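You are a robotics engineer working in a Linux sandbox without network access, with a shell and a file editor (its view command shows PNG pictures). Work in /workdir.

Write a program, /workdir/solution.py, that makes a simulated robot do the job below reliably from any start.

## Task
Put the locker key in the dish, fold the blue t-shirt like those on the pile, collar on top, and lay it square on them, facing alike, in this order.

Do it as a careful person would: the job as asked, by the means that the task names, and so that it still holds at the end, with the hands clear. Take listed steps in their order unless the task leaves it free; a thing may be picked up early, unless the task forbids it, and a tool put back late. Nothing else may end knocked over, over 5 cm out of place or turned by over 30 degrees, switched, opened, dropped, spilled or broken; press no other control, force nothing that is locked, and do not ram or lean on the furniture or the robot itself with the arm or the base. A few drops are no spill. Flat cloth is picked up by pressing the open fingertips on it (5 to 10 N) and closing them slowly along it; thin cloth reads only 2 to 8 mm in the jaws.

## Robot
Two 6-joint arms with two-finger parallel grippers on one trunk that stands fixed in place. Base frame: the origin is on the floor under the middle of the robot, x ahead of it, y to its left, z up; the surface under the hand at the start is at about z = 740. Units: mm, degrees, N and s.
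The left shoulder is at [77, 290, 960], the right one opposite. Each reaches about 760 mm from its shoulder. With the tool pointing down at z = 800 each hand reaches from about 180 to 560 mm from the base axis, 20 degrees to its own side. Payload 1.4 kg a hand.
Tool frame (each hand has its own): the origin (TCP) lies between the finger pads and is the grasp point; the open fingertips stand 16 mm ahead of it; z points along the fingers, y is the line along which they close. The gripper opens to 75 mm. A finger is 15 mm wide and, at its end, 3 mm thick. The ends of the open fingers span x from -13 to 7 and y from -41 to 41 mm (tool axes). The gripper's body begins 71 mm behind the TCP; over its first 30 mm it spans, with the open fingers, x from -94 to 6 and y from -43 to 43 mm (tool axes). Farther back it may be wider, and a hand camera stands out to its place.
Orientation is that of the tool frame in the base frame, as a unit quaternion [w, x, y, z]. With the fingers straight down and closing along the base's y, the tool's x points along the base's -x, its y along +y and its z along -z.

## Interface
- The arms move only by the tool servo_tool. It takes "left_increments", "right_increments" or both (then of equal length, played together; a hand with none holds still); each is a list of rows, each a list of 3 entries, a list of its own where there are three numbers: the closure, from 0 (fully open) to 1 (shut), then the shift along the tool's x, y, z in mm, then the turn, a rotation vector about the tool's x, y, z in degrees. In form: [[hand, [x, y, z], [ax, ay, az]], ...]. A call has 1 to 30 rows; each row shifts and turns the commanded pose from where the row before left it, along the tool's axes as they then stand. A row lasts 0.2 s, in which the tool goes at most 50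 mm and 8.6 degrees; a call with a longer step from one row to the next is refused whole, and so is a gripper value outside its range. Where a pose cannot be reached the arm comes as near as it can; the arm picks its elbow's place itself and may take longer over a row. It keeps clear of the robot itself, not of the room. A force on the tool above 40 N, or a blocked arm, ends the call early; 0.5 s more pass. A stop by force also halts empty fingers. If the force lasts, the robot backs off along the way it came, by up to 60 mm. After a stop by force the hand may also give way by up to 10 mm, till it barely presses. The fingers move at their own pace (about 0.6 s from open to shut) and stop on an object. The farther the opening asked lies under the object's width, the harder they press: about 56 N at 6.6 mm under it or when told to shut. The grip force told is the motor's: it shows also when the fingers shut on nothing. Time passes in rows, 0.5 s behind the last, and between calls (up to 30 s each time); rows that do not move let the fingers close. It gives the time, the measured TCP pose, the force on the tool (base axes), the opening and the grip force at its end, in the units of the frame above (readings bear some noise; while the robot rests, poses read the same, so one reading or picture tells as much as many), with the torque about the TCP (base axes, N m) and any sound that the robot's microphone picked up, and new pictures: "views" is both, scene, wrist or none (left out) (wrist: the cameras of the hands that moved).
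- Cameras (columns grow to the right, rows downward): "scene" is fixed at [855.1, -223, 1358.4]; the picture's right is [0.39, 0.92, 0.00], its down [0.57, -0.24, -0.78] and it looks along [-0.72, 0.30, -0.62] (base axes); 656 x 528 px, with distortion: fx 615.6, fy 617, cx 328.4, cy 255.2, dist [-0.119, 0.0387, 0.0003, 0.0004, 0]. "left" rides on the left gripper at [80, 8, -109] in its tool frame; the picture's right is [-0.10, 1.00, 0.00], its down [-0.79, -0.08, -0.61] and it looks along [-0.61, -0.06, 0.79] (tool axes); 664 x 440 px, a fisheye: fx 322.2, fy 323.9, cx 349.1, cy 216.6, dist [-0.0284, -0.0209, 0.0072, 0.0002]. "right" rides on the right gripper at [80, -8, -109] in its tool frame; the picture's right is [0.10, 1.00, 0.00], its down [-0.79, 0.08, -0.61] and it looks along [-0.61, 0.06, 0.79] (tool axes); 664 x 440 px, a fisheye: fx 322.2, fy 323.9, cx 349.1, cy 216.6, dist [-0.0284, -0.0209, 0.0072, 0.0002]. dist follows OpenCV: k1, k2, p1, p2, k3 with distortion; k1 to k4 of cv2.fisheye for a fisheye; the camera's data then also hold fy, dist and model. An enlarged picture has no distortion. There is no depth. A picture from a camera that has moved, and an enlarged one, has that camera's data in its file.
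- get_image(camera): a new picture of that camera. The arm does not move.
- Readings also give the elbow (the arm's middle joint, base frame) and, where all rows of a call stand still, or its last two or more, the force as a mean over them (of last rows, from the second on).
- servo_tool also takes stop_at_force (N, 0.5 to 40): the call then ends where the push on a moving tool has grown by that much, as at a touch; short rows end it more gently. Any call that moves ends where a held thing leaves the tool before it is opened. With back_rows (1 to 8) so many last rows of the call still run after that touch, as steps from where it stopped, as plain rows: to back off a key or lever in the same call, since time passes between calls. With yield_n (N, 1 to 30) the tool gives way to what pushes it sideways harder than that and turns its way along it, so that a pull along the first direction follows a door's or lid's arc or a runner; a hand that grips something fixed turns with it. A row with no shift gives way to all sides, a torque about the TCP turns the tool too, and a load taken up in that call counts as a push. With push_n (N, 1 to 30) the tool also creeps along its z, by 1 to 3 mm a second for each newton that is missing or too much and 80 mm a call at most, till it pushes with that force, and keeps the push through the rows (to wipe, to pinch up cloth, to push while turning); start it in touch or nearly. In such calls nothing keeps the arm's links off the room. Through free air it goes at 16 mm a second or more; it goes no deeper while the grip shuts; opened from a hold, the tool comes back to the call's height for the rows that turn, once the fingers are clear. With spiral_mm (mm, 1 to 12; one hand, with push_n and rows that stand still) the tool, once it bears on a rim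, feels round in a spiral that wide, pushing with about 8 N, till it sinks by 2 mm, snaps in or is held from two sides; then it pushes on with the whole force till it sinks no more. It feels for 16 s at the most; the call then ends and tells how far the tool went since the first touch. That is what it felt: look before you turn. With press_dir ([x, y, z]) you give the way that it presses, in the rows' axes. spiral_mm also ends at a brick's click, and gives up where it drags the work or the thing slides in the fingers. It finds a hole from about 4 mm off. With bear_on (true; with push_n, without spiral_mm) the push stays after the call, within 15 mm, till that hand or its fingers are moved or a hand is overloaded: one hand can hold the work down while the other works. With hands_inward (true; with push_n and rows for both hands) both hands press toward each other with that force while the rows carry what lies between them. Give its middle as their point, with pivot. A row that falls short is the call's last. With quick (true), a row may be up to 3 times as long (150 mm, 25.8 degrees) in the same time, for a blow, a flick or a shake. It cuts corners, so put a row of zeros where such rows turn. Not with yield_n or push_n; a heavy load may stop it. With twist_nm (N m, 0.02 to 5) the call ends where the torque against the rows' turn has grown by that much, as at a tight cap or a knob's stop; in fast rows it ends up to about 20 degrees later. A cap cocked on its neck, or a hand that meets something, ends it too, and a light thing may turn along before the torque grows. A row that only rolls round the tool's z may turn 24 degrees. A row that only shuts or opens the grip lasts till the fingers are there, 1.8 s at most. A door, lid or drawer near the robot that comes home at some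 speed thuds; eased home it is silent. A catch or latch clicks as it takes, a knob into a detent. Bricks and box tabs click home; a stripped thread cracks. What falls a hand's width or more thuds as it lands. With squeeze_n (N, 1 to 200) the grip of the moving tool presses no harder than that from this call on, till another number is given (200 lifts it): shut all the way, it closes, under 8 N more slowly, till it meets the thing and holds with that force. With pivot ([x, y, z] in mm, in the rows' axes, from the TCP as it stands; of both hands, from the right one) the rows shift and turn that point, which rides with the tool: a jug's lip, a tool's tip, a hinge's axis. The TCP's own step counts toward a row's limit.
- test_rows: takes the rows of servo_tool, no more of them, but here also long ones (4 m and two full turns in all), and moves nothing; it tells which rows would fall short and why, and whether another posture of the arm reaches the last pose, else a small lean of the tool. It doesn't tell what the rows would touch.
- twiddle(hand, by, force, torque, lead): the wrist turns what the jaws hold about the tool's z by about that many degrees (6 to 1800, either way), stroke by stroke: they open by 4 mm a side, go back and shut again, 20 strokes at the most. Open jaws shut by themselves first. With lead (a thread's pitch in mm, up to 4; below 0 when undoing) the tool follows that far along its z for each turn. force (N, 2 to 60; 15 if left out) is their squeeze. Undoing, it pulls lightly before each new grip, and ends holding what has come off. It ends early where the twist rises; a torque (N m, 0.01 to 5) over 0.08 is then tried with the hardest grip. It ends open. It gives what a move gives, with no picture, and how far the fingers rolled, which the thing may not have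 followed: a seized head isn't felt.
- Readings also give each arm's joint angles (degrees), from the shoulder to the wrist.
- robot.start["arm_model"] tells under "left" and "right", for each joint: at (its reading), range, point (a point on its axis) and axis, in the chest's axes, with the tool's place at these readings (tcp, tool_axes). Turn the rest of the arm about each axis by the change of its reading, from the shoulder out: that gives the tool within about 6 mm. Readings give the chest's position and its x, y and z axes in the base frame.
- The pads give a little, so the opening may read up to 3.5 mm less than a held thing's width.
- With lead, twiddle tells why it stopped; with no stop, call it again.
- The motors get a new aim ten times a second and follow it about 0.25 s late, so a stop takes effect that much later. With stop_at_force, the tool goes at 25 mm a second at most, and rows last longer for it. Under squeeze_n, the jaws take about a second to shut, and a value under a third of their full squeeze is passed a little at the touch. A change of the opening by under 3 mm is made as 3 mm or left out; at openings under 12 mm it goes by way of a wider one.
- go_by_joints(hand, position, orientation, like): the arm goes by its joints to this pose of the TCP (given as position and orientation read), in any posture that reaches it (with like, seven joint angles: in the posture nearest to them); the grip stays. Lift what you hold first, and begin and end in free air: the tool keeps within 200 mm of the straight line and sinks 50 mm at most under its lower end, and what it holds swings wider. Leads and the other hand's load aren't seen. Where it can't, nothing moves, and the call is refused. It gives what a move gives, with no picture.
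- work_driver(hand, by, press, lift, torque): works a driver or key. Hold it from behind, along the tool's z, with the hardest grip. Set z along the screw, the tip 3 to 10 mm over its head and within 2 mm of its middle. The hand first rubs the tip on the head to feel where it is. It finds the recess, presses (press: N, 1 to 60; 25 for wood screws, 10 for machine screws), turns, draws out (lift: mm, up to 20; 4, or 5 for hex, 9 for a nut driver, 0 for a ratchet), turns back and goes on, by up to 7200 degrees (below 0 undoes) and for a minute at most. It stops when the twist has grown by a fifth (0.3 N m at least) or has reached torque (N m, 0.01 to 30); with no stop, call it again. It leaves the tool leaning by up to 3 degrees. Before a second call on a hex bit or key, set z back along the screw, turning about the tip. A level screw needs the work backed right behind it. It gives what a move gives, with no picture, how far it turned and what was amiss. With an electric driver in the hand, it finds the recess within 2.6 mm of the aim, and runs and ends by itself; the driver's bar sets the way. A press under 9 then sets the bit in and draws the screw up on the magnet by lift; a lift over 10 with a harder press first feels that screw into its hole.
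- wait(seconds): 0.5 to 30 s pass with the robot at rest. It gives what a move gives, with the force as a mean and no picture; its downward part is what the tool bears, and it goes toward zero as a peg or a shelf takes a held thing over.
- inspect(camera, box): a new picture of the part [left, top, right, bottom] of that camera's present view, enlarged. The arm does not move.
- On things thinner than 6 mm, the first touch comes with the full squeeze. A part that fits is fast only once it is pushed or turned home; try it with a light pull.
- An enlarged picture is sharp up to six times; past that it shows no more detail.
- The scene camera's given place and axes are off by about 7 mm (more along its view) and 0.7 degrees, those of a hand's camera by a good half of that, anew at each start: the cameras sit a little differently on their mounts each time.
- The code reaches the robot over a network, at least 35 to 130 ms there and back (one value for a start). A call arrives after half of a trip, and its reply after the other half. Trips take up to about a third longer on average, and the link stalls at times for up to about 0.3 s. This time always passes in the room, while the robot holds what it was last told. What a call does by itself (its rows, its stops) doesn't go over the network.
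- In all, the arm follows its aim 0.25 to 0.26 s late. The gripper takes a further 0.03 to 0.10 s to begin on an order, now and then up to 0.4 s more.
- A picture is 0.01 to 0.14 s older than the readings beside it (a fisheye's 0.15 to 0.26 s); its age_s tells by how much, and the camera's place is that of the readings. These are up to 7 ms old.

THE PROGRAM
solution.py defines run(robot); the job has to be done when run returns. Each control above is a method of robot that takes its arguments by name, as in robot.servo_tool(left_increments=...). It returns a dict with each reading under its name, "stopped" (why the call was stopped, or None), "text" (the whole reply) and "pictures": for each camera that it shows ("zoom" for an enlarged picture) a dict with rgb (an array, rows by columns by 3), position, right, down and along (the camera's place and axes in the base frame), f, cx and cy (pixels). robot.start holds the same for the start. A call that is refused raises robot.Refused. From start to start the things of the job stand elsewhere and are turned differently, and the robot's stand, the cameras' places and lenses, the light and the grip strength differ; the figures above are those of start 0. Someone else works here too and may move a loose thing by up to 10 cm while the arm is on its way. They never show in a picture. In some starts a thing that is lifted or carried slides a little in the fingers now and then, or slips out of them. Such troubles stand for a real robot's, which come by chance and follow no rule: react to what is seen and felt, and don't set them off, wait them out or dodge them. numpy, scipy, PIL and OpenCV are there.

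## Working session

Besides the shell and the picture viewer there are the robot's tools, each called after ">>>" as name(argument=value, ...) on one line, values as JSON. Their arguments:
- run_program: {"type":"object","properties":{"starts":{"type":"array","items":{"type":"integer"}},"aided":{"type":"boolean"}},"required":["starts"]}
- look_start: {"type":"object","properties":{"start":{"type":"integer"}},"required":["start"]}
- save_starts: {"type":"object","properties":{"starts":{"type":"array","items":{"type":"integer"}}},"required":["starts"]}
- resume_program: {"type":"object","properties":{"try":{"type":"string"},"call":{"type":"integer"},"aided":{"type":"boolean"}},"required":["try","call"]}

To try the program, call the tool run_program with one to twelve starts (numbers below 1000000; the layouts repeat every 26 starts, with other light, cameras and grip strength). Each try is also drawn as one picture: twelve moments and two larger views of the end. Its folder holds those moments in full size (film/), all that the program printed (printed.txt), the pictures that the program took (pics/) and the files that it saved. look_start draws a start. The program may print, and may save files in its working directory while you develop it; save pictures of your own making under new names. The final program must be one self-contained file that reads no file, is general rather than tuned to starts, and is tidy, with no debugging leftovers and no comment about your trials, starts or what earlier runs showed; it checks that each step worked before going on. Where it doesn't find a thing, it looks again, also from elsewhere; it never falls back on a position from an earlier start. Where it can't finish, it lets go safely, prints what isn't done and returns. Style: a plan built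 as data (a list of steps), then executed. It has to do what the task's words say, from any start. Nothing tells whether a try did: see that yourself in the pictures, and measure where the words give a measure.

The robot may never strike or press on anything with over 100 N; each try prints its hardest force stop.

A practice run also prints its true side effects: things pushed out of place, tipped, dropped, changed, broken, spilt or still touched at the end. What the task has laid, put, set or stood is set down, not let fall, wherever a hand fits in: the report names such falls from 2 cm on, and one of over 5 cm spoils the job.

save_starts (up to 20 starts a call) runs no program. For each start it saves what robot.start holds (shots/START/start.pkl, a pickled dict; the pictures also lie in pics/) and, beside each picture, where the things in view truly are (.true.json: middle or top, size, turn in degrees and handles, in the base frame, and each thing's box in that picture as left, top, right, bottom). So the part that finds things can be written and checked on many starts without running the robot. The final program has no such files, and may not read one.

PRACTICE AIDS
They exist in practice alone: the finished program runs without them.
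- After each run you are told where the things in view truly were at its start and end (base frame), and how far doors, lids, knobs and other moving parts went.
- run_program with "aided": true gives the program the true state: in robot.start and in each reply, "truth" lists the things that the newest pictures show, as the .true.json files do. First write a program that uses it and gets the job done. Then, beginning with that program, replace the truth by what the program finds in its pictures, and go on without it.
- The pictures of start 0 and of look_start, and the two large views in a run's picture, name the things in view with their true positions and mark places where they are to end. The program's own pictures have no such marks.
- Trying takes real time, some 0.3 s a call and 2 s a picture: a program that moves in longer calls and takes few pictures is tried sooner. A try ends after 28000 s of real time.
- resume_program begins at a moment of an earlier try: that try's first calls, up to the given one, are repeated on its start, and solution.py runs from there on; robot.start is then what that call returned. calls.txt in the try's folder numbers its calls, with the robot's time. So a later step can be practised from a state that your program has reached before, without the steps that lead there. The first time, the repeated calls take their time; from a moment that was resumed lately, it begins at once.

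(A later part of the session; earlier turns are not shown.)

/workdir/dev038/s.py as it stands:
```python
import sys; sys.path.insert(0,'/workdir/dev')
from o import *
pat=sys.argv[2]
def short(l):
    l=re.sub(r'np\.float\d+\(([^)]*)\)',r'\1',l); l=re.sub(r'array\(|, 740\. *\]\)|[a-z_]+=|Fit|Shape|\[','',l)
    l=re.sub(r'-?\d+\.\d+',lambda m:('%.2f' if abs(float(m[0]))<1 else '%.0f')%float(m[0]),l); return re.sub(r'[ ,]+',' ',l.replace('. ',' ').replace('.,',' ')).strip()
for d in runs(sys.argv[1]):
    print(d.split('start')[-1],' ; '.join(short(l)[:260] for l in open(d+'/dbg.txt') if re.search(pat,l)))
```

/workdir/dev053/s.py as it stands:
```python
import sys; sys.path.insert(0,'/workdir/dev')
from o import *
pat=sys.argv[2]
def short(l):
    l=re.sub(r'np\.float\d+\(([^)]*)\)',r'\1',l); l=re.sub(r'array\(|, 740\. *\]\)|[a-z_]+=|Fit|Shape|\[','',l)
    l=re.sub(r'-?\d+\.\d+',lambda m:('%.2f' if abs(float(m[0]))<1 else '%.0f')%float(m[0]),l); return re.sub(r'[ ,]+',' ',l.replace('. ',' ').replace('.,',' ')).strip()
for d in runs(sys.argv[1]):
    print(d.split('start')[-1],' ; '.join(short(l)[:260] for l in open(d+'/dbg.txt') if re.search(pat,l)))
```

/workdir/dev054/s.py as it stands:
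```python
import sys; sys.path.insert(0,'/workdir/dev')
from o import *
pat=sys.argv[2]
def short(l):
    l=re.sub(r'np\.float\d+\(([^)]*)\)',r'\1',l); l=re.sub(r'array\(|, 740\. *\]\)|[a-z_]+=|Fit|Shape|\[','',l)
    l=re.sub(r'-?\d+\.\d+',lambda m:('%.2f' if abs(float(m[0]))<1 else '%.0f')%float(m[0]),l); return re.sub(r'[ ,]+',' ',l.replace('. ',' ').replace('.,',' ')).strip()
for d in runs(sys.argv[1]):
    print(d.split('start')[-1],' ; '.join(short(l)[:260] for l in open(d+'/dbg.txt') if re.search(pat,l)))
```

```bash
cd /workdir; cat dev/e9.py dev/e10.py dev/dbg.py; cat dev/base.py
```

```text
def zoom(job):
    job.arms.move(right=CORNERS['right'])
    c=job.arms.robot.get_image(camera='scene')['pictures']['scene']
    P=np.array([placed(job.pile,x,y)+z*Z for x in (-190,190) for y in (-150,150) for z in (0,70)])
    d=(P-c['position'])@np.c_[c['right'],c['down'],c['along']]; uv=d[:,:2]/d[:,2:]; uv=uv*(1-.1*(uv*uv).sum(1,keepdims=True))*c['f']+[c['cx'],c['cy']]
    (u,v),(w,h)=(uv.min(0)+uv.max(0))/2,np.ptp(uv,axis=0); r=max(w/2,h/2*1.23)
    try: cv2.imwrite('zoom.png',job.arms.robot.inspect(camera='scene',box=[max(0,int(u-r)),max(0,int(v-r/1.23)),min(655,int(u+r)),min(527,int(v+r/1.23))])['pictures']['zoom']['rgb'][...,::-1])
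    except Exception as e: dbg('zoomfail',e)

def zoom(job):
    job.arms.move(right=CORNERS['right'])
    c=job.arms.robot.get_image(camera='scene')['pictures']['scene']
    P=np.array([placed(job.pile,x,y)+z*Z for x in (-190,190) for y in (-150,150) for z in (0,70)])
    d=(P-c['position'])@np.c_[c['right'],c['down'],c['along']]; uv=d[:,:2]/d[:,2:]; uv=uv*(1-.1*(uv*uv).sum(1,keepdims=True))*c['f']+[c['cx'],c['cy']]
    (u,v),(w,h)=(uv.min(0)+uv.max(0))/2,np.ptp(uv,axis=0); r=max(w/2,h/2*1.23)
    try: cv2.imwrite('zoom.png',job.arms.robot.inspect(camera='scene',box=[max(0,int(u-r)),max(0,int(v-r/1.23)),min(655,int(u+r)),min(527,int(v+r/1.23))])['pictures']['zoom']['rgb'][...,::-1])
    except Exception as e: dbg('zoomfail',e)

def lay_and_correct(self, piles, along, apart):
    arms=self.arms
    ways=self.lay(piles,along,apart)
    arms.move(**{h:arms.way[h] for h in HANDS},rest=1,views='wrist'); dbg('lay',0,[arms.gap(h) for h in HANDS])
Job.lay_and_correct=lay_and_correct
PLAN=PLAN[:-2]
try: PINCH_INSET=(20.,30.)[int(os.getcwd().split('start')[-1].split('_')[0])%2]
except Exception: pass

# DEVBLOCK
import pickle, os, time
np.set_printoptions(precision=1,suppress=True,linewidth=160)
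T0=[time.time()]
def dbg(*a):
    with open('dbg.txt','a') as f: print(*a,file=f)
def note(s):
    r=s.now; r['cmd']=dict(s.command); r['offsets']=s.offsets; s.log.append(r)
    out=f"#{len(s.log)-1} t={r['t']} ({time.time()-T0[0]:.0f}s) {''.join(k[0] for k in r.get('pictures',{}))}"; T0[0]=time.time()
    for h in HANDS:
        p,R=s.pose(h)
        out+=f" | {h[0]} {p.round().astype(int)} e{(p-s.command[h][0]).round().astype(int)} F{np.round(r[h+'_contact_force']).astype(int)} g{r[h+'_finger_gap']}"
    dbg(out, r['stopped'] or '', [l for l in r['text'].split('\n') if not l.startswith(('t:','left_','right_','chest','left joints','right joints'))] or '')
def save(s): pickle.dump(s.log,open('log.pkl','wb'))
def variant(): return int(os.getcwd().split('start')[-1].split('_')[0])//26
def truth(s,name='blue t-shirt'):
    for r in s.log[::-1]:
        for t in r.get('truth',[]):
            if t['name']==name and 'centre' in t: return t
# ENDDEV
import contextlib
import functools
import itertools
import re
from collections import namedtuple

import cv2
import numpy as np
from scipy.spatial.transform import Rotation as Rot

HANDS = ('left', 'right')
SIDE = {'left': 1, 'right': -1}
TABLE = 740.
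X, Y, Z = np.eye(3)
DOWN = np.diag([-1., 1, -1])


# ---------------------------------------------------------------- geometry
def vec(*a):
    return np.array(a, float)


def norm(v):
    return np.linalg.norm(v)


def unit(v):
    return np.asarray(v, float) / (norm(v) + 1e-12)


def toward(deg):
    return vec(np.cos(np.radians(deg)), np.sin(np.radians(deg)), 0)


def heading(v):
    return np.degrees(np.arctan2(v[1], v[0]))


def wrap(deg, period=360.):
    return (deg + period / 2) % period - period / 2


def level(p, height=0.):
    """The point that lies so high over the table below p."""
    return vec(p[0], p[1], TABLE + height)


def rot(axis, deg):
    return Rot.from_rotvec(unit(axis) * np.radians(deg)).as_matrix()


def turn_between(R0, R1):
    return np.degrees(Rot.from_matrix(R0.T @ R1).as_rotvec())


def slerp(R0, R1, t):
    return R0 @ Rot.from_rotvec(np.radians(turn_between(R0, R1)) * t).as_matrix()


# ---------------------------------------------------------------- the arms' kinematics
LOW, HIGH = vec(-148, -88, 2, -85, 5, -116), vec(173, 118, 175, 85, 175, 116)
STIFFNESS = vec(78, 78, 78, 35, 13, 13)      # N m per radian
FRICTION = vec(.3, .45, .45, .8, .35, .3)    # degrees that a joint trails its command, at least
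LEAD = vec(2, 2, 2, 3, 3, 3)                 # degrees by which a command may run ahead to make up for a lag
TIP = 12.                                    # cloth is held this far ahead of the TCP


def inverse(hand, p, R):
    """Joint angles for (arrays of) tool poses, and how far they are from the arm's limits."""
    def dot(a, b):
        return (a * b).sum(-1)
    s, x, z = SIDE[hand], R[..., 0], R[..., 2]
    w = p - 166.3 * z - 44 * x - vec(60, 300 * s, 960)
    az = np.arctan2(w[..., 1], w[..., 0])
    e = np.stack([np.cos(az), np.sin(az), 0 * az], -1)
    n = np.cross(Z, e)
    u = z - dot(z, n)[..., None] * n
    u = u / (np.linalg.norm(u, axis=-1, keepdims=True) + 1e-9)
    w = w - 74 * u
    r, up, upper, fore = dot(w, e) - 20, w[..., 2], 264., 252.24
    d = np.clip(np.hypot(r, up), 30, upper + fore - 1e-6)
    a = np.arctan2(up, r) + np.arccos((upper ** 2 + d * d - fore ** 2) / (2 * upper * d))
    b = np.degrees(a - np.arccos(np.clip((d * d - upper ** 2 - fore ** 2) / (2 * upper * fore), -1, 1))) - 13.76
    x0 = np.cross(n, u)
    q = np.stack([-s * np.degrees(az), 90 - np.degrees(a), np.degrees(a) - b,
                  wrap(b - np.degrees(np.arctan2(u[..., 2], dot(u, e)))),
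                  90 + s * np.degrees(np.arcsin(np.clip(dot(z, n), -1, 1))),
                  -s * np.degrees(np.arctan2(dot(x, np.cross(z, x0)), dot(x, x0)))], -1)
    return q, np.minimum(np.minimum(q - LOW, HIGH - q).min(-1), (upper + fore - np.hypot(r, up)) / 2)


def forward(hand, q):
    """The tool's place and axes, and a point and the axis of each joint."""
    s = SIDE[hand]
    points = [(60, 920), (80, 960), (80, 1224), (325, 1284), (325, 1210), (325, 1174)]
    R, t, axes = np.eye(3), np.zeros(3), []
    for (x, z), axis, deg in zip(points, (-s * Z, Y, Y, Y, s * X, s * Z), q - vec(0, 0, 90, 90, 90, 0)):
        p, step = vec(x, 300 * s, z), rot(axis, deg)
        axes.append((R @ p + t, R @ axis))
        R, t = R @ step, t + R @ (p - step @ p)
    return R @ vec(281, 300 * s, 1043.7) + t, R @ DOWN, axes


def jacobian(hand, q, at):
    return np.array([np.r_[np.cross(axis, at - p) / 1000, axis] for p, axis in forward(hand, q)[2]]).T


def bearing(hand, p):
    """The heading of a point as seen from the arm's base."""
    return heading(p - vec(60, 300 * SIDE[hand], 0))


def tool_pose(tip, roll, lean):
    """The hand is turned by roll about the vertical; then its fingers lean the way of, and by, lean."""
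    R = Rot.from_rotvec(np.radians(np.cross(lean, Z))).as_matrix() @ rot(Z, roll) @ DOWN
    return tip - TIP * R[..., 2], R


def reaching(hand, tip, roll, lean, way=None, spare=5.):
    """The lean nearest to the wanted one, along the given heading, at which the arm gets there."""
    more = np.arange(-40, 136, 2.)
    leans = lean + more[:, None] * toward(bearing(hand, tip) if way is None else way)
    room = inverse(hand, *tool_pose(tip, roll, leans))[1]
    good = room >= min(spare, room.max() - .3)
    return leans[good][np.argmin(abs(more[good]))]


def can_reach(hand, tip, roll, lean, spare=1.):
    return inverse(hand, *tool_pose(tip, roll, lean))[1] >= spare


def pressing(hand, p, R, force):
    """The command that makes the soft arm, held at this pose, exert that force with its fingertips."""
    q = inverse(hand, p, R)[0]
    return forward(hand, q + np.degrees(force @ jacobian(hand, q, p + 16 * R[:, 2])[:3] / STIFFNESS))[:2]


# ---------------------------------------------------------------- moving
Way = namedtuple('Way', 'tip roll grip lean force step', defaults=(None, None, np.zeros(3), np.zeros(3), 47.))


class Trouble(Exception):
    """A step did not come out as it should."""


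def joints(reply, hand):
    return np.delete(np.array(reply[hand + '_joint angles'], float), 2)


def increments(start, goals):
    """The rows that lead from a pose through a list of (place, axes, closure)."""
    return [[float(np.clip(grip, 0, 1)), (R0.T @ (p - p0)).tolist(), turn_between(R0, R).tolist()]
            for (p0, R0, *_), (p, R, grip) in zip([start] + goals, goals)]


class Arms:
    """Moves the fingertips through way points; keeps the commanded poses and the last readings."""

    def __init__(self, robot):
        self.robot, self.now = robot, robot.start
        self.offsets = {h: np.zeros(6) for h in HANDS}
        self.command = {h: self.pose(h) for h in HANDS}
        self.way = {h: Way(p + TIP * R[:, 2], 0., 0.) for h, (p, R) in self.command.items()}
        self.trailing = {h: joints(self.now, h) for h in HANDS}     # where friction alone would leave the joints
        self.adrift = set()
        self.log = [robot.start]  # DEV

    def pose(self, hand):
        return np.array(self.now[hand + '_position']), \
            Rot.from_quat(np.roll(self.now[hand + '_orientation'], -1)).as_matrix()

    def tip(self, hand):
        p, R = forward(hand, joints(self.now, hand) + self.offsets[hand])[:2]
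        return p + TIP * R[:, 2]

    def gap(self, hand):
        return self.now[hand + '_finger_gap']

    def aim(self, hand, p, R):
        """The command that brings the hand truly to this pose."""
        return forward(hand, inverse(hand, p, R)[0] - self.offsets[hand])[:2]

    def route(self, ways):
        """The poses, one a row, by which the hands go through their way points in step, and the last way points."""
        paths, here = {h: [] for h in ways}, {h: self.way[h] for h in ways}
        for i in range(max(map(len, ways.values()))):
            goal, n = {}, 1
            for h in ways:
                w, a = ways[h][min(i, len(ways[h]) - 1)], here[h]
                roll = a.roll if w.roll is None else w.roll
                goal[h] = b = Way(w.tip, roll, a.grip if w.grip is None else w.grip,
                                  reaching(h, w.tip, roll, w.lean), w.force)
                swing = norm(turn_between(tool_pose(a.tip, a.roll, a.lean)[1], tool_pose(b.tip, b.roll, b.lean)[1]))
                n = max(n, int(np.ceil(max(norm(b.tip - a.tip) / w.step, swing / 7.8))))
            for h in ways:
                for t in np.arange(1, n + 1) / n:
                    tip, roll, grip, lean, force = (a + (b - a) * t for a, b in zip(here[h][:5], goal[h][:5]))
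                    if not can_reach(h, tip, roll, lean, 3):
                        lean = reaching(h, tip, roll, lean, spare=3.5)
                    paths[h].append((*pressing(h, *tool_pose(tip, roll, lean), force), grip))
            here = goal
        return paths, here

    def clear(self, **ways):
        """Whether the arms can go through these way points without meeting their limits or the robot."""
        if not all(can_reach(h, w.tip, w.roll, reaching(h, w.tip, w.roll, w.lean)) for h in ways for w in ways[h]):
            return False
        call = {}
        for h, path in self.route(ways)[0].items():
            some = path[::-1 - len(path) // 14][::-1]
            call[h + '_increments'] = increments(self.command[h], [(*self.aim(h, p, R), 0.) for p, R, _ in some])
        text = self.robot.test_rows(**call)['text']
        if 'fall short' in text: dbg('test', text[:150])  # DEV
        return 'would fall short' not in text

    def cut_up(self, goals):
        """Adds goals wherever the step from one to the next is too long for a row."""
        rows, last = [], self.command
        for goal in goals:
            n = 1 + int(max(max(norm(p - last[h][0]) / 49.5, norm(turn_between(last[h][1], R)) / 8.5)
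                            for h, (p, R, _) in goal.items()))
            rows += [{h: (last[h][0] + (p - last[h][0]) * k / n, slerp(last[h][1], R, k / n), grip)
                      for h, (p, R, grip) in goal.items()} for k in range(1, n + 1)]
            last = goal
        return rows

    def play(self, paths, views='none', jolts=0):
        """Plays lists of (place, axes, closure), one entry a row, and goes on after so many stops by force."""
        goals = [{h: (*self.aim(h, p, R), grip) for h, (p, R, grip) in zip(paths, row)} for row in zip(*paths.values())]
        shortfalls = 0
        while goals:
            goals = self.cut_up(goals)
            call = {h + '_increments': increments(self.command[h], [g[h] for g in goals[:30]]) for h in paths}
            if min(inverse(h, *g[h][:2])[1] for h in paths for g in goals) < 0: dbg('UNREACH', [g[0] for g in goals[-1].values()])  # DEV
            self.now = self.robot.servo_tool(**call, views=views if len(goals) <= 30 else 'none')
            early = re.search(r'(?:out of reach.*?|stopped in )row (\d+)', self.now['text'])
            count, stopped = int(early[1]) if early else 30, self.now['stopped']
            done, goals = goals[:count], goals[count:]
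            for h in paths:
                self.command[h] = done[-1][h][:2]
                for goal in done:
                    q = inverse(h, *goal[h][:2])[0]
                    self.trailing[h] = np.clip(self.trailing[h], q - FRICTION, q + FRICTION)
            note(self)  # DEV
            if early or stopped:
                self.adrift.update(paths)
                shortfalls += 1
            if stopped or shortfalls > 3:
                for h in paths:
                    self.take_up(h)
                if 'force' not in str(stopped) or shortfalls > jolts:
                    raise Trouble('the arm stopped: %s' % (stopped or 'out of reach'))
                goals = done[-1:] + goals

    def take_up(self, hand):
        """Goes on from where the hand is read to be."""
        self.command[hand], self.trailing[hand] = self.pose(hand), joints(self.now, hand)
        p, R = forward(hand, inverse(hand, *self.command[hand])[0] + self.offsets[hand])[:2]
        lean = np.degrees(np.arccos(np.clip(-R[2, 2], -1, 1))) * unit(R[:, 2] * vec(1, 1, 0))
        ahead = bearing(hand, p)
        roll = ahead + wrap(heading((tool_pose(p, 0, lean)[1].T @ R)[:, 0] * vec(1, -1, 0)) - ahead)
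        self.way[hand] = Way(p + TIP * R[:, 2], roll, 1. if self.gap(hand) < 9 else 1 - self.gap(hand) / 75, lean)

    def resync(self):
        """After a stop the commanded pose is known only roughly; a move by the joints makes it exact again."""
        for h in sorted(self.adrift):
            p, R = self.command[h]
            dbg('resync', h, self.pose(h)[0] - p)  # DEV
            try:
                self.now = self.robot.go_by_joints(hand=h, position=p.tolist(), like=self.now[h + '_joint angles'],
                                                   orientation=np.roll(Rot.from_matrix(R).as_quat(), 1).tolist())
            except self.robot.Refused as e:
                dbg('refused', e)  # DEV
                continue
            note(self)  # DEV
            self.adrift.discard(h)

    def move(self, left=None, right=None, rest=0, settle=False, **options):
        """Both hands go through their way points in step; then they stand for some rows."""
        paths, last = self.route({h: w if isinstance(w, list) else [w] for h, w in zip(HANDS, (left, right)) if w})
        if settle:      # the joints come home from one side, so that their play is always taken up alike
            for h, path in paths.items():
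                before = forward(h, inverse(h, *path[-1][:2])[0] - vec(.6, 0, 0, 3, 3, 5))[:2]
                path += [(*before, path[-1][2])] * 2 + path[-1:]
        self.play({h: p + p[-1:] * rest for h, p in paths.items()}, **options)
        self.way.update(last)

    def squeeze(self, hand, grip):
        """Opens or shuts the fingers where the hand stands."""
        self.now = self.robot.servo_tool(**{hand + '_increments': [[grip, [0, 0, 0], [0, 0, 0]]] * 2})
        self.way[hand] = self.way[hand]._replace(grip=grip)
        note(self)  # DEV
        if self.now['stopped']:
            self.adrift.add(hand)
            self.take_up(hand)

    def creep(self, hand, *ways):
        """Goes to close way points, one a call, and makes up for what the joints are seen to lag."""
        for w in ways:
            w = w._replace(lean=reaching(hand, w.tip, w.roll, w.lean))
            goal, read = inverse(hand, *tool_pose(w.tip, w.roll, w.lean))[0], joints(self.now, hand)
            lead = self.trailing[hand] - read + FRICTION * np.clip((goal - self.offsets[hand] - read) / .2, -1, 1)
            (p0, R0), (p, R) = self.command[hand], forward(hand, goal + np.clip(lead, -LEAD, LEAD))[:2]
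            p0, R0 = forward(hand, inverse(hand, p0, R0)[0] + self.offsets[hand])[:2]
            self.play({hand: [(p0 + (p - p0) * t, slerp(R0, R, t), w.grip) for t in (.5, 1, 1)]})
            self.way[hand] = w
            dbg('creep', self.tip(hand) - w.tip, lead)  # DEV

    def shove(self, hand, ways, forces):
        """Takes one hand through close way points, exerting the given force at each."""
        poses = [tool_pose(w.tip, w.roll, reaching(hand, w.tip, w.roll, w.lean)) for w in ways]
        self.play({hand: [(*pressing(hand, *pose, f), ways[0].grip) for pose, f in zip(poses, forces)]})
        self.way[hand] = ways[-1]._replace(lean=reaching(hand, *ways[-1][:2], ways[-1].lean))

    def pinch(self, left=None, right=None, force=6., **options):
        """Presses the open fingertips on the cloth at these way points and shuts them slowly."""
        ways, paths = {h: w for h, w in (('left', left), ('right', right)) if w}, {}
        for h, w in ways.items():
            a = self.way[h]
            (p0, R0), grip = tool_pose(a.tip, a.roll, a.lean), a.grip
            p, R = tool_pose(w.tip + 4 * Z, w.roll, w.lean)
            q, S = pressing(h, p, R, -force * Z)
            paths[h] = [(p0 + (p + 12 * Z - p0) * t, slerp(R0, R, t), grip) for t in (1 / 3, 2 / 3, 1)] \
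                + [(p + (q - p) * t, slerp(R, S, t), grip) for t in (0, .5, 1)] \
                + [(q + 1.2 * Z * (k % 2 == 0), S, min(1, grip + (1 - grip) * k / 5)) for k in range(7)]
        self.play(paths, **options)
        self.way.update({h: w._replace(grip=1.) for h, w in ways.items()})


def upright(hand, spot, roll, grip=None):
    """A way point at which both fingertips stand level, with as little lean as the reach allows."""
    side = roll if abs(wrap(bearing(hand, spot) - roll)) < 90 else roll + 180
    return Way(spot, roll, grip, reaching(hand, spot, roll, np.zeros(3), side))


def sighting(hand, target, roll, distance=330.):
    """A way point from which the camera sees the target clear of the fingers."""
    lean = np.zeros(3)
    for _ in range(8):
        tip = target - tool_pose(target, roll, lean)[1] @ (vec(80, 0, -109 - TIP) + distance * vec(-.21, 0, .98))
        lean = (lean + reaching(hand, tip, roll, np.zeros(3), spare=7.)) / 2
    return Way(tip, roll, 0., lean)


def raised(way, height, **changes):
    return way._replace(tip=way.tip + height * Z, **changes)
```

>>> run_program(starts=[1277,1278,1279,1280,1281,1282,1283,1284,1285,1286,1287,1288], aided=true)

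```text
start 1277: the program ran to its end; ended at 262 s after 84 calls; force stops 0; side effects: crew pile was pushed out of place; picture: runs/056_start1277/film.png
truly, at the start (base frame, mm): locker key middle [339.0, -194.0, 748.0], turned 101.0 degrees; dish top [479.0, 390.0, 744.0], turned -88.0 degrees; blue t-shirt middle [467.0, 16.0, 755.0], its own corners (two of the hem, then the upper outer ends) [[648.0, 304.0, 742.0], [287.0, 276.0, 742.0], [372.0, 12.0, 741.0], [561.0, 31.0, 741.0]], the middle of its top edge [453.0, -71.0, 772.0], 39% lying open; dish middle [479.0, 390.0, 752.0], turned -88.0 degrees; folded blue t-shirt middle [542.0, -453.0, 769.0], turned -78.0 degrees; folded blue t-shirt middle [558.0, -452.0, 749.0], turned -80.0 degrees
truly, at the end (base frame, mm): locker key middle [476.0, 475.0, 752.0], turned 174.0 degrees; dish top [481.0, 481.0, 744.0], turned -90.0 degrees; blue t-shirt middle [478.0, -346.0, 790.0], its own corners (two of the hem, then the upper outer ends) [[557.0, -451.0, 781.0], [459.0, -493.0, 781.0], [528.0, -384.0, 787.0], [458.0, -422.0, 780.0]], the middle of its top edge [554.0, -522.0, 781.0], 31% lying open
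Done.

start 1278: the program ran to its end; ended at 279 s after 93 calls; force stops 0; side effects: crew pile was pushed out of place; picture: runs/056_start1278/film.png
truly, at the start (base frame, mm): locker key middle [389.0, -299.0, 748.0], turned 89.0 degrees; dish top [459.0, 266.0, 744.0], turned -112.0 degrees; blue t-shirt middle [517.0, -84.0, 755.0], its own corners (two of the hem, then the upper outer ends) [[698.0, 204.0, 742.0], [337.0, 176.0, 742.0], [422.0, -88.0, 741.0], [611.0, -69.0, 741.0]], the middle of its top edge [503.0, -171.0, 772.0], 39% lying open; dish middle [459.0, 266.0, 752.0], turned -112.0 degrees; folded blue t-shirt middle [548.0, -534.0, 769.0], turned -84.0 degrees
truly, at the end (base frame, mm): locker key middle [456.0, 475.0, 752.0], turned 142.0 degrees; dish top [458.0, 476.0, 744.0], turned -111.0 degrees; blue t-shirt middle [498.0, -342.0, 791.0], its own corners (two of the hem, then the upper outer ends) [[624.0, -472.0, 781.0], [496.0, -453.0, 783.0], [557.0, -380.0, 788.0], [497.0, -421.0, 787.0]], the middle of its top edge [578.0, -503.0, 781.0], 29% lying open
Done.

start 1279: the program ran to its end; ended at 284 s after 95 calls; force stops 0; side effects: crew pile was pushed out of place; picture: runs/056_start1279/film.png
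truly, at the start (base frame, mm): locker key middle [374.0, -308.0, 748.0], turned 45.0 degrees; dish top [470.0, 252.0, 744.0], turned -90.0 degrees; blue t-shirt middle [517.0, -84.0, 755.0], its own corners (two of the hem, then the upper outer ends) [[698.0, 204.0, 742.0], [337.0, 176.0, 742.0], [422.0, -88.0, 741.0], [611.0, -69.0, 741.0]], the middle of its top edge [503.0, -171.0, 772.0], 39% lying open; dish middle [470.0, 252.0, 752.0], turned -90.0 degrees; folded blue t-shirt middle [537.0, -522.0, 769.0], turned -89.0 degrees; folded blue t-shirt middle [555.0, -529.0, 749.0], turned -92.0 degrees
truly, at the end (base frame, mm): locker key middle [469.0, 479.0, 752.0], turned 134.0 degrees; dish top [471.0, 479.0, 744.0], turned -88.0 degrees; blue t-shirt middle [481.0, -332.0, 791.0], its own corners (two of the hem, then the upper outer ends) [[556.0, -439.0, 781.0], [482.0, -480.0, 781.0], [541.0, -372.0, 790.0], [460.0, -409.0, 780.0]], the middle of its top edge [570.0, -487.0, 781.0], 29% lying open
Done.

start 1280: the program ran to its end; ended at 262 s after 83 calls; force stops 0; side effects: crew pile was pushed out of place; picture: runs/056_start1280/film.png
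truly, at the start (base frame, mm): locker key middle [361.0, -160.0, 748.0], turned 70.0 degrees; dish top [474.0, 393.0, 744.0], turned -54.0 degrees; blue t-shirt middle [517.0, 16.0, 755.0], its own corners (two of the hem, then the upper outer ends) [[698.0, 304.0, 742.0], [337.0, 276.0, 742.0], [422.0, 12.0, 741.0], [611.0, 31.0, 741.0]], the middle of its top edge [503.0, -71.0, 772.0], 39% lying open; dish middle [474.0, 393.0, 752.0], turned -54.0 degrees; folded blue t-shirt middle [624.0, -412.0, 769.0], turned -84.0 degrees; folded blue t-shirt middle [640.0, -413.0, 749.0], turned -87.0 degrees
truly, at the end (base frame, mm): locker key middle [479.0, 484.0, 752.0], turned 150.0 degrees; dish top [478.0, 482.0, 744.0], turned -55.0 degrees; blue t-shirt middle [480.0, -340.0, 791.0], its own corners (two of the hem, then the upper outer ends) [[551.0, -452.0, 781.0], [477.0, -483.0, 782.0], [544.0, -370.0, 800.0], [473.0, -391.0, 780.0]], the middle of its top edge [565.0, -504.0, 781.0], 29% lying open
Done.

start 1281: the program ran to its end; ended at 254 s after 82 calls; force stops 0; side effects: crew pile was pushed out of place; picture: runs/056_start1281/film.png
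truly, at the start (base frame, mm): locker key middle [302.0, -99.0, 748.0], turned 104.0 degrees; dish top [357.0, 350.0, 744.0], turned -92.0 degrees; blue t-shirt middle [467.0, 16.0, 755.0], its own corners (two of the hem, then the upper outer ends) [[648.0, 304.0, 742.0], [287.0, 276.0, 742.0], [372.0, 12.0, 741.0], [561.0, 31.0, 741.0]], the middle of its top edge [453.0, -71.0, 772.0], 39% lying open; dish middle [357.0, 350.0, 752.0], turned -92.0 degrees; folded blue t-shirt middle [491.0, -405.0, 769.0], turned -86.0 degrees; folded blue t-shirt middle [507.0, -408.0, 749.0], turned -89.0 degrees
truly, at the end (base frame, mm): locker key middle [350.0, 488.0, 752.0], turned 174.0 degrees; dish top [354.0, 489.0, 744.0], turned -93.0 degrees; blue t-shirt middle [509.0, -344.0, 792.0], its own corners (two of the hem, then the upper outer ends) [[578.0, -472.0, 781.0], [524.0, -510.0, 781.0], [565.0, -367.0, 788.0], [471.0, -392.0, 780.0]], the middle of its top edge [604.0, -498.0, 781.0], 28% lying open
Done.

start 1282: the program ran to its end; ended at 276 s after 89 calls; force stops 0; side effects: crew pile was pushed out of place; picture: runs/056_start1282/film.png
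truly, at the start (base frame, mm): locker key middle [373.0, -114.0, 748.0], turned 94.0 degrees; dish top [476.0, 399.0, 744.0], turned -116.0 degrees; blue t-shirt middle [517.0, 16.0, 755.0], its own corners (two of the hem, then the upper outer ends) [[698.0, 304.0, 742.0], [337.0, 276.0, 742.0], [422.0, 12.0, 741.0], [611.0, 31.0, 741.0]], the middle of its top edge [503.0, -71.0, 772.0], 39% lying open; dish middle [476.0, 399.0, 752.0], turned -116.0 degrees
truly, at the end (base frame, mm): locker key middle [469.0, 481.0, 752.0], turned 161.0 degrees; dish top [475.0, 482.0, 744.0], turned -117.0 degrees; blue t-shirt middle [491.0, -341.0, 791.0], its own corners (two of the hem, then the upper outer ends) [[588.0, -456.0, 781.0], [475.0, -433.0, 798.0], [546.0, -390.0, 788.0], [480.0, -387.0, 780.0]], the middle of its top edge [580.0, -505.0, 781.0], 30% lying open
Done.

start 1283: the program ran to its end; ended at 287 s after 97 calls; force stops 0; side effects: crew pile was pushed out of place; picture: runs/056_start1283/film.png
truly, at the start (base frame, mm): locker key middle [435.0, -188.0, 748.0], turned 86.0 degrees; dish top [456.0, 374.0, 744.0], turned -128.0 degrees; blue t-shirt middle [567.0, 16.0, 755.0], its own corners (two of the hem, then the upper outer ends) [[748.0, 304.0, 742.0], [387.0, 276.0, 742.0], [472.0, 12.0, 741.0], [661.0, 31.0, 741.0]], the middle of its top edge [553.0, -71.0, 772.0], 39% lying open; dish middle [456.0, 374.0, 752.0], turned -128.0 degrees
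truly, at the end (base frame, mm): locker key middle [458.0, 478.0, 752.0], turned 158.0 degrees; dish top [458.0, 482.0, 744.0], turned -129.0 degrees; blue t-shirt middle [470.0, -367.0, 791.0], its own corners (two of the hem, then the upper outer ends) [[596.0, -488.0, 781.0], [483.0, -509.0, 781.0], [521.0, -403.0, 784.0], [449.0, -420.0, 780.0]], the middle of its top edge [549.0, -531.0, 781.0], 29% lying open
Done.

start 1284: the program ran to its end; ended at 277 s after 93 calls; force stops 0; side effects: crew pile was pushed out of place; picture: runs/056_start1284/film.png
truly, at the start (base frame, mm): locker key middle [404.0, -329.0, 748.0], turned 101.0 degrees; dish top [443.0, 231.0, 744.0], turned -91.0 degrees; blue t-shirt middle [517.0, -134.0, 755.0], its own corners (two of the hem, then the upper outer ends) [[698.0, 154.0, 742.0], [337.0, 126.0, 742.0], [422.0, -138.0, 741.0], [611.0, -119.0, 741.0]], the middle of its top edge [503.0, -221.0, 772.0], 39% lying open; dish middle [443.0, 231.0, 752.0], turned -91.0 degrees
truly, at the end (base frame, mm): locker key middle [448.0, 468.0, 752.0], turned -106.0 degrees; dish top [444.0, 479.0, 744.0], turned -90.0 degrees; blue t-shirt middle [493.0, -343.0, 791.0], its own corners (two of the hem, then the upper outer ends) [[551.0, -470.0, 781.0], [445.0, -482.0, 795.0], [529.0, -363.0, 795.0], [483.0, -383.0, 780.0]], the middle of its top edge [587.0, -504.0, 781.0], 29% lying open
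Done.

start 1285: the program ran to its end; ended at 269 s after 89 calls; force stops 0; side effects: crew pile was pushed out of place; picture: runs/056_start1285/film.png
truly, at the start (base frame, mm): locker key middle [320.0, -144.0, 748.0], turned 106.0 degrees; dish top [393.0, 340.0, 744.0], turned -109.0 degrees; blue t-shirt middle [467.0, -34.0, 755.0], its own corners (two of the hem, then the upper outer ends) [[648.0, 254.0, 742.0], [287.0, 226.0, 742.0], [372.0, -38.0, 741.0], [561.0, -19.0, 741.0]], the middle of its top edge [453.0, -121.0, 772.0], 39% lying open; dish middle [393.0, 340.0, 752.0], turned -109.0 degrees
truly, at the end (base frame, mm): locker key middle [379.0, 483.0, 752.0], turned 170.0 degrees; dish top [391.0, 483.0, 744.0], turned -111.0 degrees; blue t-shirt middle [505.0, -360.0, 790.0], its own corners (two of the hem, then the upper outer ends) [[585.0, -465.0, 781.0], [471.0, -526.0, 781.0], [556.0, -410.0, 786.0], [493.0, -415.0, 780.0]], the middle of its top edge [590.0, -523.0, 781.0], 31% lying open
Done.

start 1286: the program ran to its end; ended at 281 s after 91 calls; force stops 0; side effects: crew pile was pushed out of place; picture: runs/056_start1286/film.png
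truly, at the start (base frame, mm): locker key middle [392.0, -179.0, 748.0], turned 34.0 degrees; dish top [454.0, 433.0, 744.0], turned -121.0 degrees; blue t-shirt middle [517.0, 16.0, 755.0], its own corners (two of the hem, then the upper outer ends) [[698.0, 304.0, 742.0], [337.0, 276.0, 742.0], [422.0, 12.0, 741.0], [611.0, 31.0, 741.0]], the middle of its top edge [503.0, -71.0, 772.0], 39% lying open; dish middle [454.0, 433.0, 752.0], turned -121.0 degrees
truly, at the end (base frame, mm): locker key middle [449.0, 490.0, 752.0], turned 152.0 degrees; dish top [451.0, 486.0, 744.0], turned -122.0 degrees; blue t-shirt middle [512.0, -361.0, 791.0], its own corners (two of the hem, then the upper outer ends) [[563.0, -480.0, 781.0], [476.0, -491.0, 783.0], [554.0, -374.0, 790.0], [493.0, -447.0, 780.0]], the middle of its top edge [579.0, -531.0, 781.0], 29% lying open
Done.

start 1287: the program ran to its end; ended at 295 s after 100 calls; force stops 0; side effects: crew pile was pushed out of place; picture: runs/056_start1287/film.png
truly, at the start (base frame, mm): locker key middle [300.0, -273.0, 748.0], turned 57.0 degrees; dish top [384.0, 335.0, 744.0], turned -73.0 degrees; blue t-shirt middle [467.0, -34.0, 755.0], its own corners (two of the hem, then the upper outer ends) [[648.0, 254.0, 742.0], [287.0, 226.0, 742.0], [372.0, -38.0, 741.0], [561.0, -19.0, 741.0]], the middle of its top edge [453.0, -121.0, 772.0], 39% lying open; dish middle [384.0, 335.0, 752.0], turned -73.0 degrees
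truly, at the end (base frame, mm): locker key middle [383.0, 489.0, 752.0], turned 149.0 degrees; dish top [385.0, 485.0, 744.0], turned -72.0 degrees; blue t-shirt middle [492.0, -316.0, 790.0], its own corners (two of the hem, then the upper outer ends) [[569.0, -352.0, 789.0], [460.0, -437.0, 803.0], [522.0, -429.0, 786.0], [485.0, -303.0, 780.0]], the middle of its top edge [617.0, -479.0, 781.0], 33% lying open
Could not make sure that it lies square: the shirt does not lie square on the pile.
Could not make sure that it lies square: the shirt does not lie square on the pile.
Not done: make sure that it lies square.

start 1288: the program ran to its end; ended at 286 s after 97 calls; force stops 0; side effects: crew pile was pushed out of place; picture: runs/056_start1288/film.png
truly, at the start (base frame, mm): locker key middle [284.0, -292.0, 748.0], turned 101.0 degrees; dish top [279.0, 343.0, 744.0], turned -88.0 degrees; blue t-shirt middle [417.0, -84.0, 755.0], its own corners (two of the hem, then the upper outer ends) [[598.0, 204.0, 742.0], [237.0, 176.0, 742.0], [322.0, -88.0, 741.0], [511.0, -69.0, 741.0]], the middle of its top edge [403.0, -171.0, 772.0], 39% lying open; dish middle [279.0, 343.0, 752.0], turned -88.0 degrees
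truly, at the end (base frame, mm): locker key middle [265.0, 477.0, 752.0], turned -123.0 degrees; dish top [272.0, 474.0, 744.0], turned -90.0 degrees; blue t-shirt middle [508.0, -349.0, 793.0], its own corners (two of the hem, then the upper outer ends) [[614.0, -464.0, 781.0], [497.0, -471.0, 795.0], [553.0, -372.0, 784.0], [502.0, -387.0, 780.0]], the middle of its top edge [601.0, -504.0, 781.0], 29% lying open
Done.
```

```bash
cd /workdir; python3 dev/s.py 056 'TROUBLE|STOP|^gaps|^lay '; python3 dev/tr.py 056 lf
```

```text
1277 gaps 4] ; gaps 4] ; gaps 3 4] ; gaps 4 7] ; lay 0 4 5]
1278 gaps 3] ; gaps 3] ; gaps 4 4] ; gaps 2 6] ; gaps 8 6] ; lay 0 4 5]
1279 gaps 3] ; gaps 3] ; gaps 5 4] ; gaps 3 6] ; gaps 3 6] ; lay 0 3 5]
1280 gaps 3] ; gaps 4] ; gaps 3 8] ; gaps 4 6] ; lay 0 3 4]
1281 gaps 3] ; gaps 3] ; gaps 4 7] ; gaps 6 8] ; lay 0 2 7]
1282 gaps 4] ; gaps 6] ; gaps 6 6] ; gaps 3 7] ; gaps 4 7] ; lay 0 4 5]
1283 gaps 3] ; gaps 3] ; gaps 3 7] ; gaps 3 6] ; gaps 5 6] ; lay 0 3 4]
1284 gaps 3] ; gaps 4] ; gaps 4 6] ; gaps 2 5] ; gaps 3 5] ; lay 0 3 4]
1285 gaps 4] ; gaps 4] ; gaps 4 2] ; gaps 2 8] ; gaps 4 4] ; lay 0 4 4]
1286 gaps 4] ; gaps 4] ; gaps 5 3] ; gaps 2 6] ; gaps 3 6] ; lay 0 3 6]
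1287 gaps 4] ; gaps 2] ; gaps 3 3] ; gaps 3 7] ; gaps 5 4] ; lay 0 4 4] ; TROUBLE the shirt does not lie square on the pile ; TROUBLE the shirt does not lie square on the pile
1288 gaps 4] ; gaps 3] ; gaps 5 3] ; gaps 2 8] ; gaps 5 8] ; lay 0 2 5]
1277 lay 0 -175,120 -165,-152 154,-128 166,131 | neck 161,-14,41 | top 45 hem 116,114
1277 laid0 -176,122 -173,-145 154,-148 166,132 | neck 161,-14,41 | top 43 hem 116,113
1277 laid -175,122 -173,-144 153,-153 166,135 | neck 180,-12,41 | top 44 hem 116,114
1278 lay 0 -152,117 -173,-135 149,-129 163,134 | neck 158,-3,41 | top 43 hem 165,93
1278 laid0 -152,118 -175,-135 151,-135 163,134 | neck 158,-2,41 | top 40 hem 165,93
1278 laid -152,117 -175,-134 150,-138 163,135 | neck 174,-3,41 | top 40 hem 165,94
1279 lay 0 -190,110 -178,-144 143,-126 145,131 | neck 149,-5,41 | top 42 hem 107,108
1279 laid0 -191,113 -188,-141 143,-142 145,134 | neck 149,-5,41 | top 39 hem 107,109
1279 laid -189,112 -188,-139 143,-145 148,139 | neck 155,1,41 | top 40 hem 106,109
1280 lay 0 -167,129 -187,-144 134,-127 138,119 | neck 145,-3,48 | top 46 hem 109,102
1280 laid0 -167,132 -191,-143 135,-138 138,119 | neck 146,-3,46 | top 46 hem 109,103
1280 laid -167,130 -190,-143 141,-143 140,120 | neck 161,-2,41 | top 47 hem 109,104
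1281 lay 0 -190,123 -173,-138 137,-125 133,131 | neck 148,2,41 | top 44 hem 117,122
1281 laid0 -190,125 -177,-131 132,-140 134,132 | neck 149,3,41 | top 42 hem 117,123
1281 laid -189,124 -175,-130 133,-143 134,135 | neck 154,3,41 | top 42 hem 119,125
1282 lay 0 -174,132 -168,-136 155,-119 146,142 | neck 158,4,41 | top 44 hem 129,61
1282 laid0 -174,133 -167,-140 157,-123 145,143 | neck 158,5,41 | top 40 hem 129,61
1282 laid -173,132 -172,-132 165,-118 147,143 | neck 172,5,41 | top 43 hem 131,61
1283 lay 0 -155,134 -175,-139 123,-141 153,124 | neck 156,-15,41 | top 48 hem 152,118
1283 laid0 -155,135 -174,-143 143,-137 153,125 | neck 157,-15,42 | top 45 hem 152,118
1283 laid -155,135 -173,-142 146,-150 150,131 | neck 169,-14,41 | top 42 hem 152,119
1284 lay 0 -170,126 -177,-141 135,-128 151,128 | neck 153,0,41 | top 51 hem 117,78
1284 laid0 -170,129 -175,-137 133,-134 151,129 | neck 153,0,41 | top 50 hem 117,79
1284 laid -169,128 -180,-130 133,-141 155,131 | neck 167,0,41 | top 51 hem 120,79
1285 lay 0 -175,140 -180,-133 141,-131 149,136 | neck 160,-4,41 | top 47 hem 111,111
1285 laid0 -174,143 -182,-131 138,-141 150,138 | neck 160,-4,41 | top 42 hem 111,111
1285 laid -174,143 -181,-131 137,-147 151,141 | neck 166,-3,41 | top 39 hem 112,113
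1286 lay 0 -162,121 -170,-132 141,-133 177,129 | neck 162,-10,41 | top 42 hem 123,97
1286 laid0 -162,122 -161,-140 138,-140 178,130 | neck 162,-9,41 | top 40 hem 123,97
1286 laid -159,123 -170,-131 155,-132 181,132 | neck 177,-12,41 | top 42 hem 124,97
1287 lay 0 -243,136 -182,-129 137,-91 137,133 | neck 139,57,41 | top 45 hem 7,39
1287 laid0 -243,138 -179,-142 130,-101 137,134 | neck 140,58,41 | top 43 hem 7,37
1287 laid -241,137 -183,-136 150,-81 140,135 | neck 144,57,41 | top 47 hem 8,42
1288 lay 0 -166,129 -171,-136 143,-124 157,126 | neck 157,-9,41 | top 47 hem 140,85
1288 laid0 -165,132 -176,-132 146,-132 157,126 | neck 159,-8,41 | top 43 hem 140,86
1288 laid -165,132 -176,-131 147,-138 156,128 | neck 169,-5,41 | top 42 hem 142,86
```

```bash
cd /workdir; cat /tmp/tri.py; grep -v '^#' runs/056_start1287/dbg.txt | sed -n '/fold_in_half/,$p'; python3 /tmp/tri.py 056_1287+1279
```

```text
import sys; sys.path.insert(0,'/workdir/dev')
from o import *
ims=[];lab=[]; D=runs(sys.argv[1])
for key,box in (('flat',(200,850,-190,460)),('half',(220,820,-180,420)),('laid ',(240,760,-610,-90))):
  for d in D:
    log=load(d); off=log[-1]['offsets']; r=log[index(d,key)]
    if key=='laid ': im=ortho(View(r,'right',off['right']),box,1.3,800)
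    else:
        a,b=[ortho(View(r,h,off[h]),box,1.3,745) for h in HANDS]; k=a.shape[1]//2+25; im=np.hstack([a[:,:k],b[:,k:]])
    ims.append(cv2.resize(im,(400,400),interpolation=cv2.INTER_AREA)); lab.append(d[-4:]+key)
sheet(ims,len(D),min(380,1600//len(D)),lab)
== fold_in_half
slack 22.7629292235398 246.0
flat Fit(at=array([601.7, 141.6, 740. ]), angle=np.float64(2.5562571479213547), score=np.float64(176.4429933427951)) {'left': np.float64(235.0), 'right': np.float64(216.0)}
choice [(93, 0), (93, 0)]
gaps [3.2, 2.9]
== fold_onto_pile
pile (array([ 506.4, -364.7,  740. ]), np.float64(-64.87699035389537)) Fit(at=array([ 486.3, -322.4,  740. ]), angle=np.float64(-64.91380241845229), score=np.float64(168.3802289430656))
mark Fit(at=array([ 486.3, -322.4,  740. ]), angle=np.float64(-64.91380241845229), score=1)
sight Fit(at=array([ 487.5, -314.9,  740. ]), angle=np.float64(-65.09616857878942), score=np.float64(170.22231790238817))
sight Fit(at=array([ 479.7, -335.2,  740. ]), angle=np.float64(-64.40718865732137), score=np.float64(178.87030833851298))
half Fit(at=array([460.7, 124.1, 740. ]), angle=np.float64(-2.9210338796319064), score=np.float64(175.90649019391054)) -7.0 0.8806674480438232 156.0
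close Fit(at=array([468.2, 105.6, 740. ]), angle=np.float64(-4.153697695955621), score=np.float64(181.0357069147273)) Fit(at=array([676.,  98., 740.]), angle=-2.960516939815953, score=0.6321303248405457)
reach 163.0 185.0 -3.042732700028548
inward 16.0
choice [(-3, 14), (-3, 22)]
gaps [2.8, 7.1]
gaps [4.9, 3.9]
lay 0 [4.3, 3.5]
== smooth_collar
laid0 39.6
drawn [30.3 -6.7 -2.2] 40.0
== check_pile
pile (array([ 506.2, -365. ,  740. ]), np.float64(-64.91380241845229)) Fit(at=array([ 482.8, -326.7,  740. ]), angle=np.float64(-46.15728541869731), score=np.float64(169.71442637352874))
laid [54.5 20.7 14.3 30. ]
label Fit(at=array([43.9, -9.6,  0. ]), angle=np.float64(-18.75651699975498), score=1.0)
TROUBLE the shirt does not lie square on the pile
== check_pile
pile (array([ 506.2, -365. ,  740. ]), np.float64(-64.91380241845229)) Fit(at=array([ 482.8, -326.7,  740. ]), angle=np.float64(-46.26113802483101), score=np.float64(169.66451926307377))
laid [52.8 20.6 14.3 29.4]
label Fit(at=array([43.8, -9.5,  0. ]), angle=np.float64(-18.65266439362128), score=1.0)
TROUBLE the shirt does not lie square on the pile
pile (array([ 506.2, -365. ,  740. ]), np.float64(-64.91380241845229)) Fit(at=array([ 482.4, -327.6,  740. ]), angle=np.float64(-46.10290848769), score=np.float64(168.86379244995706))
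end
```

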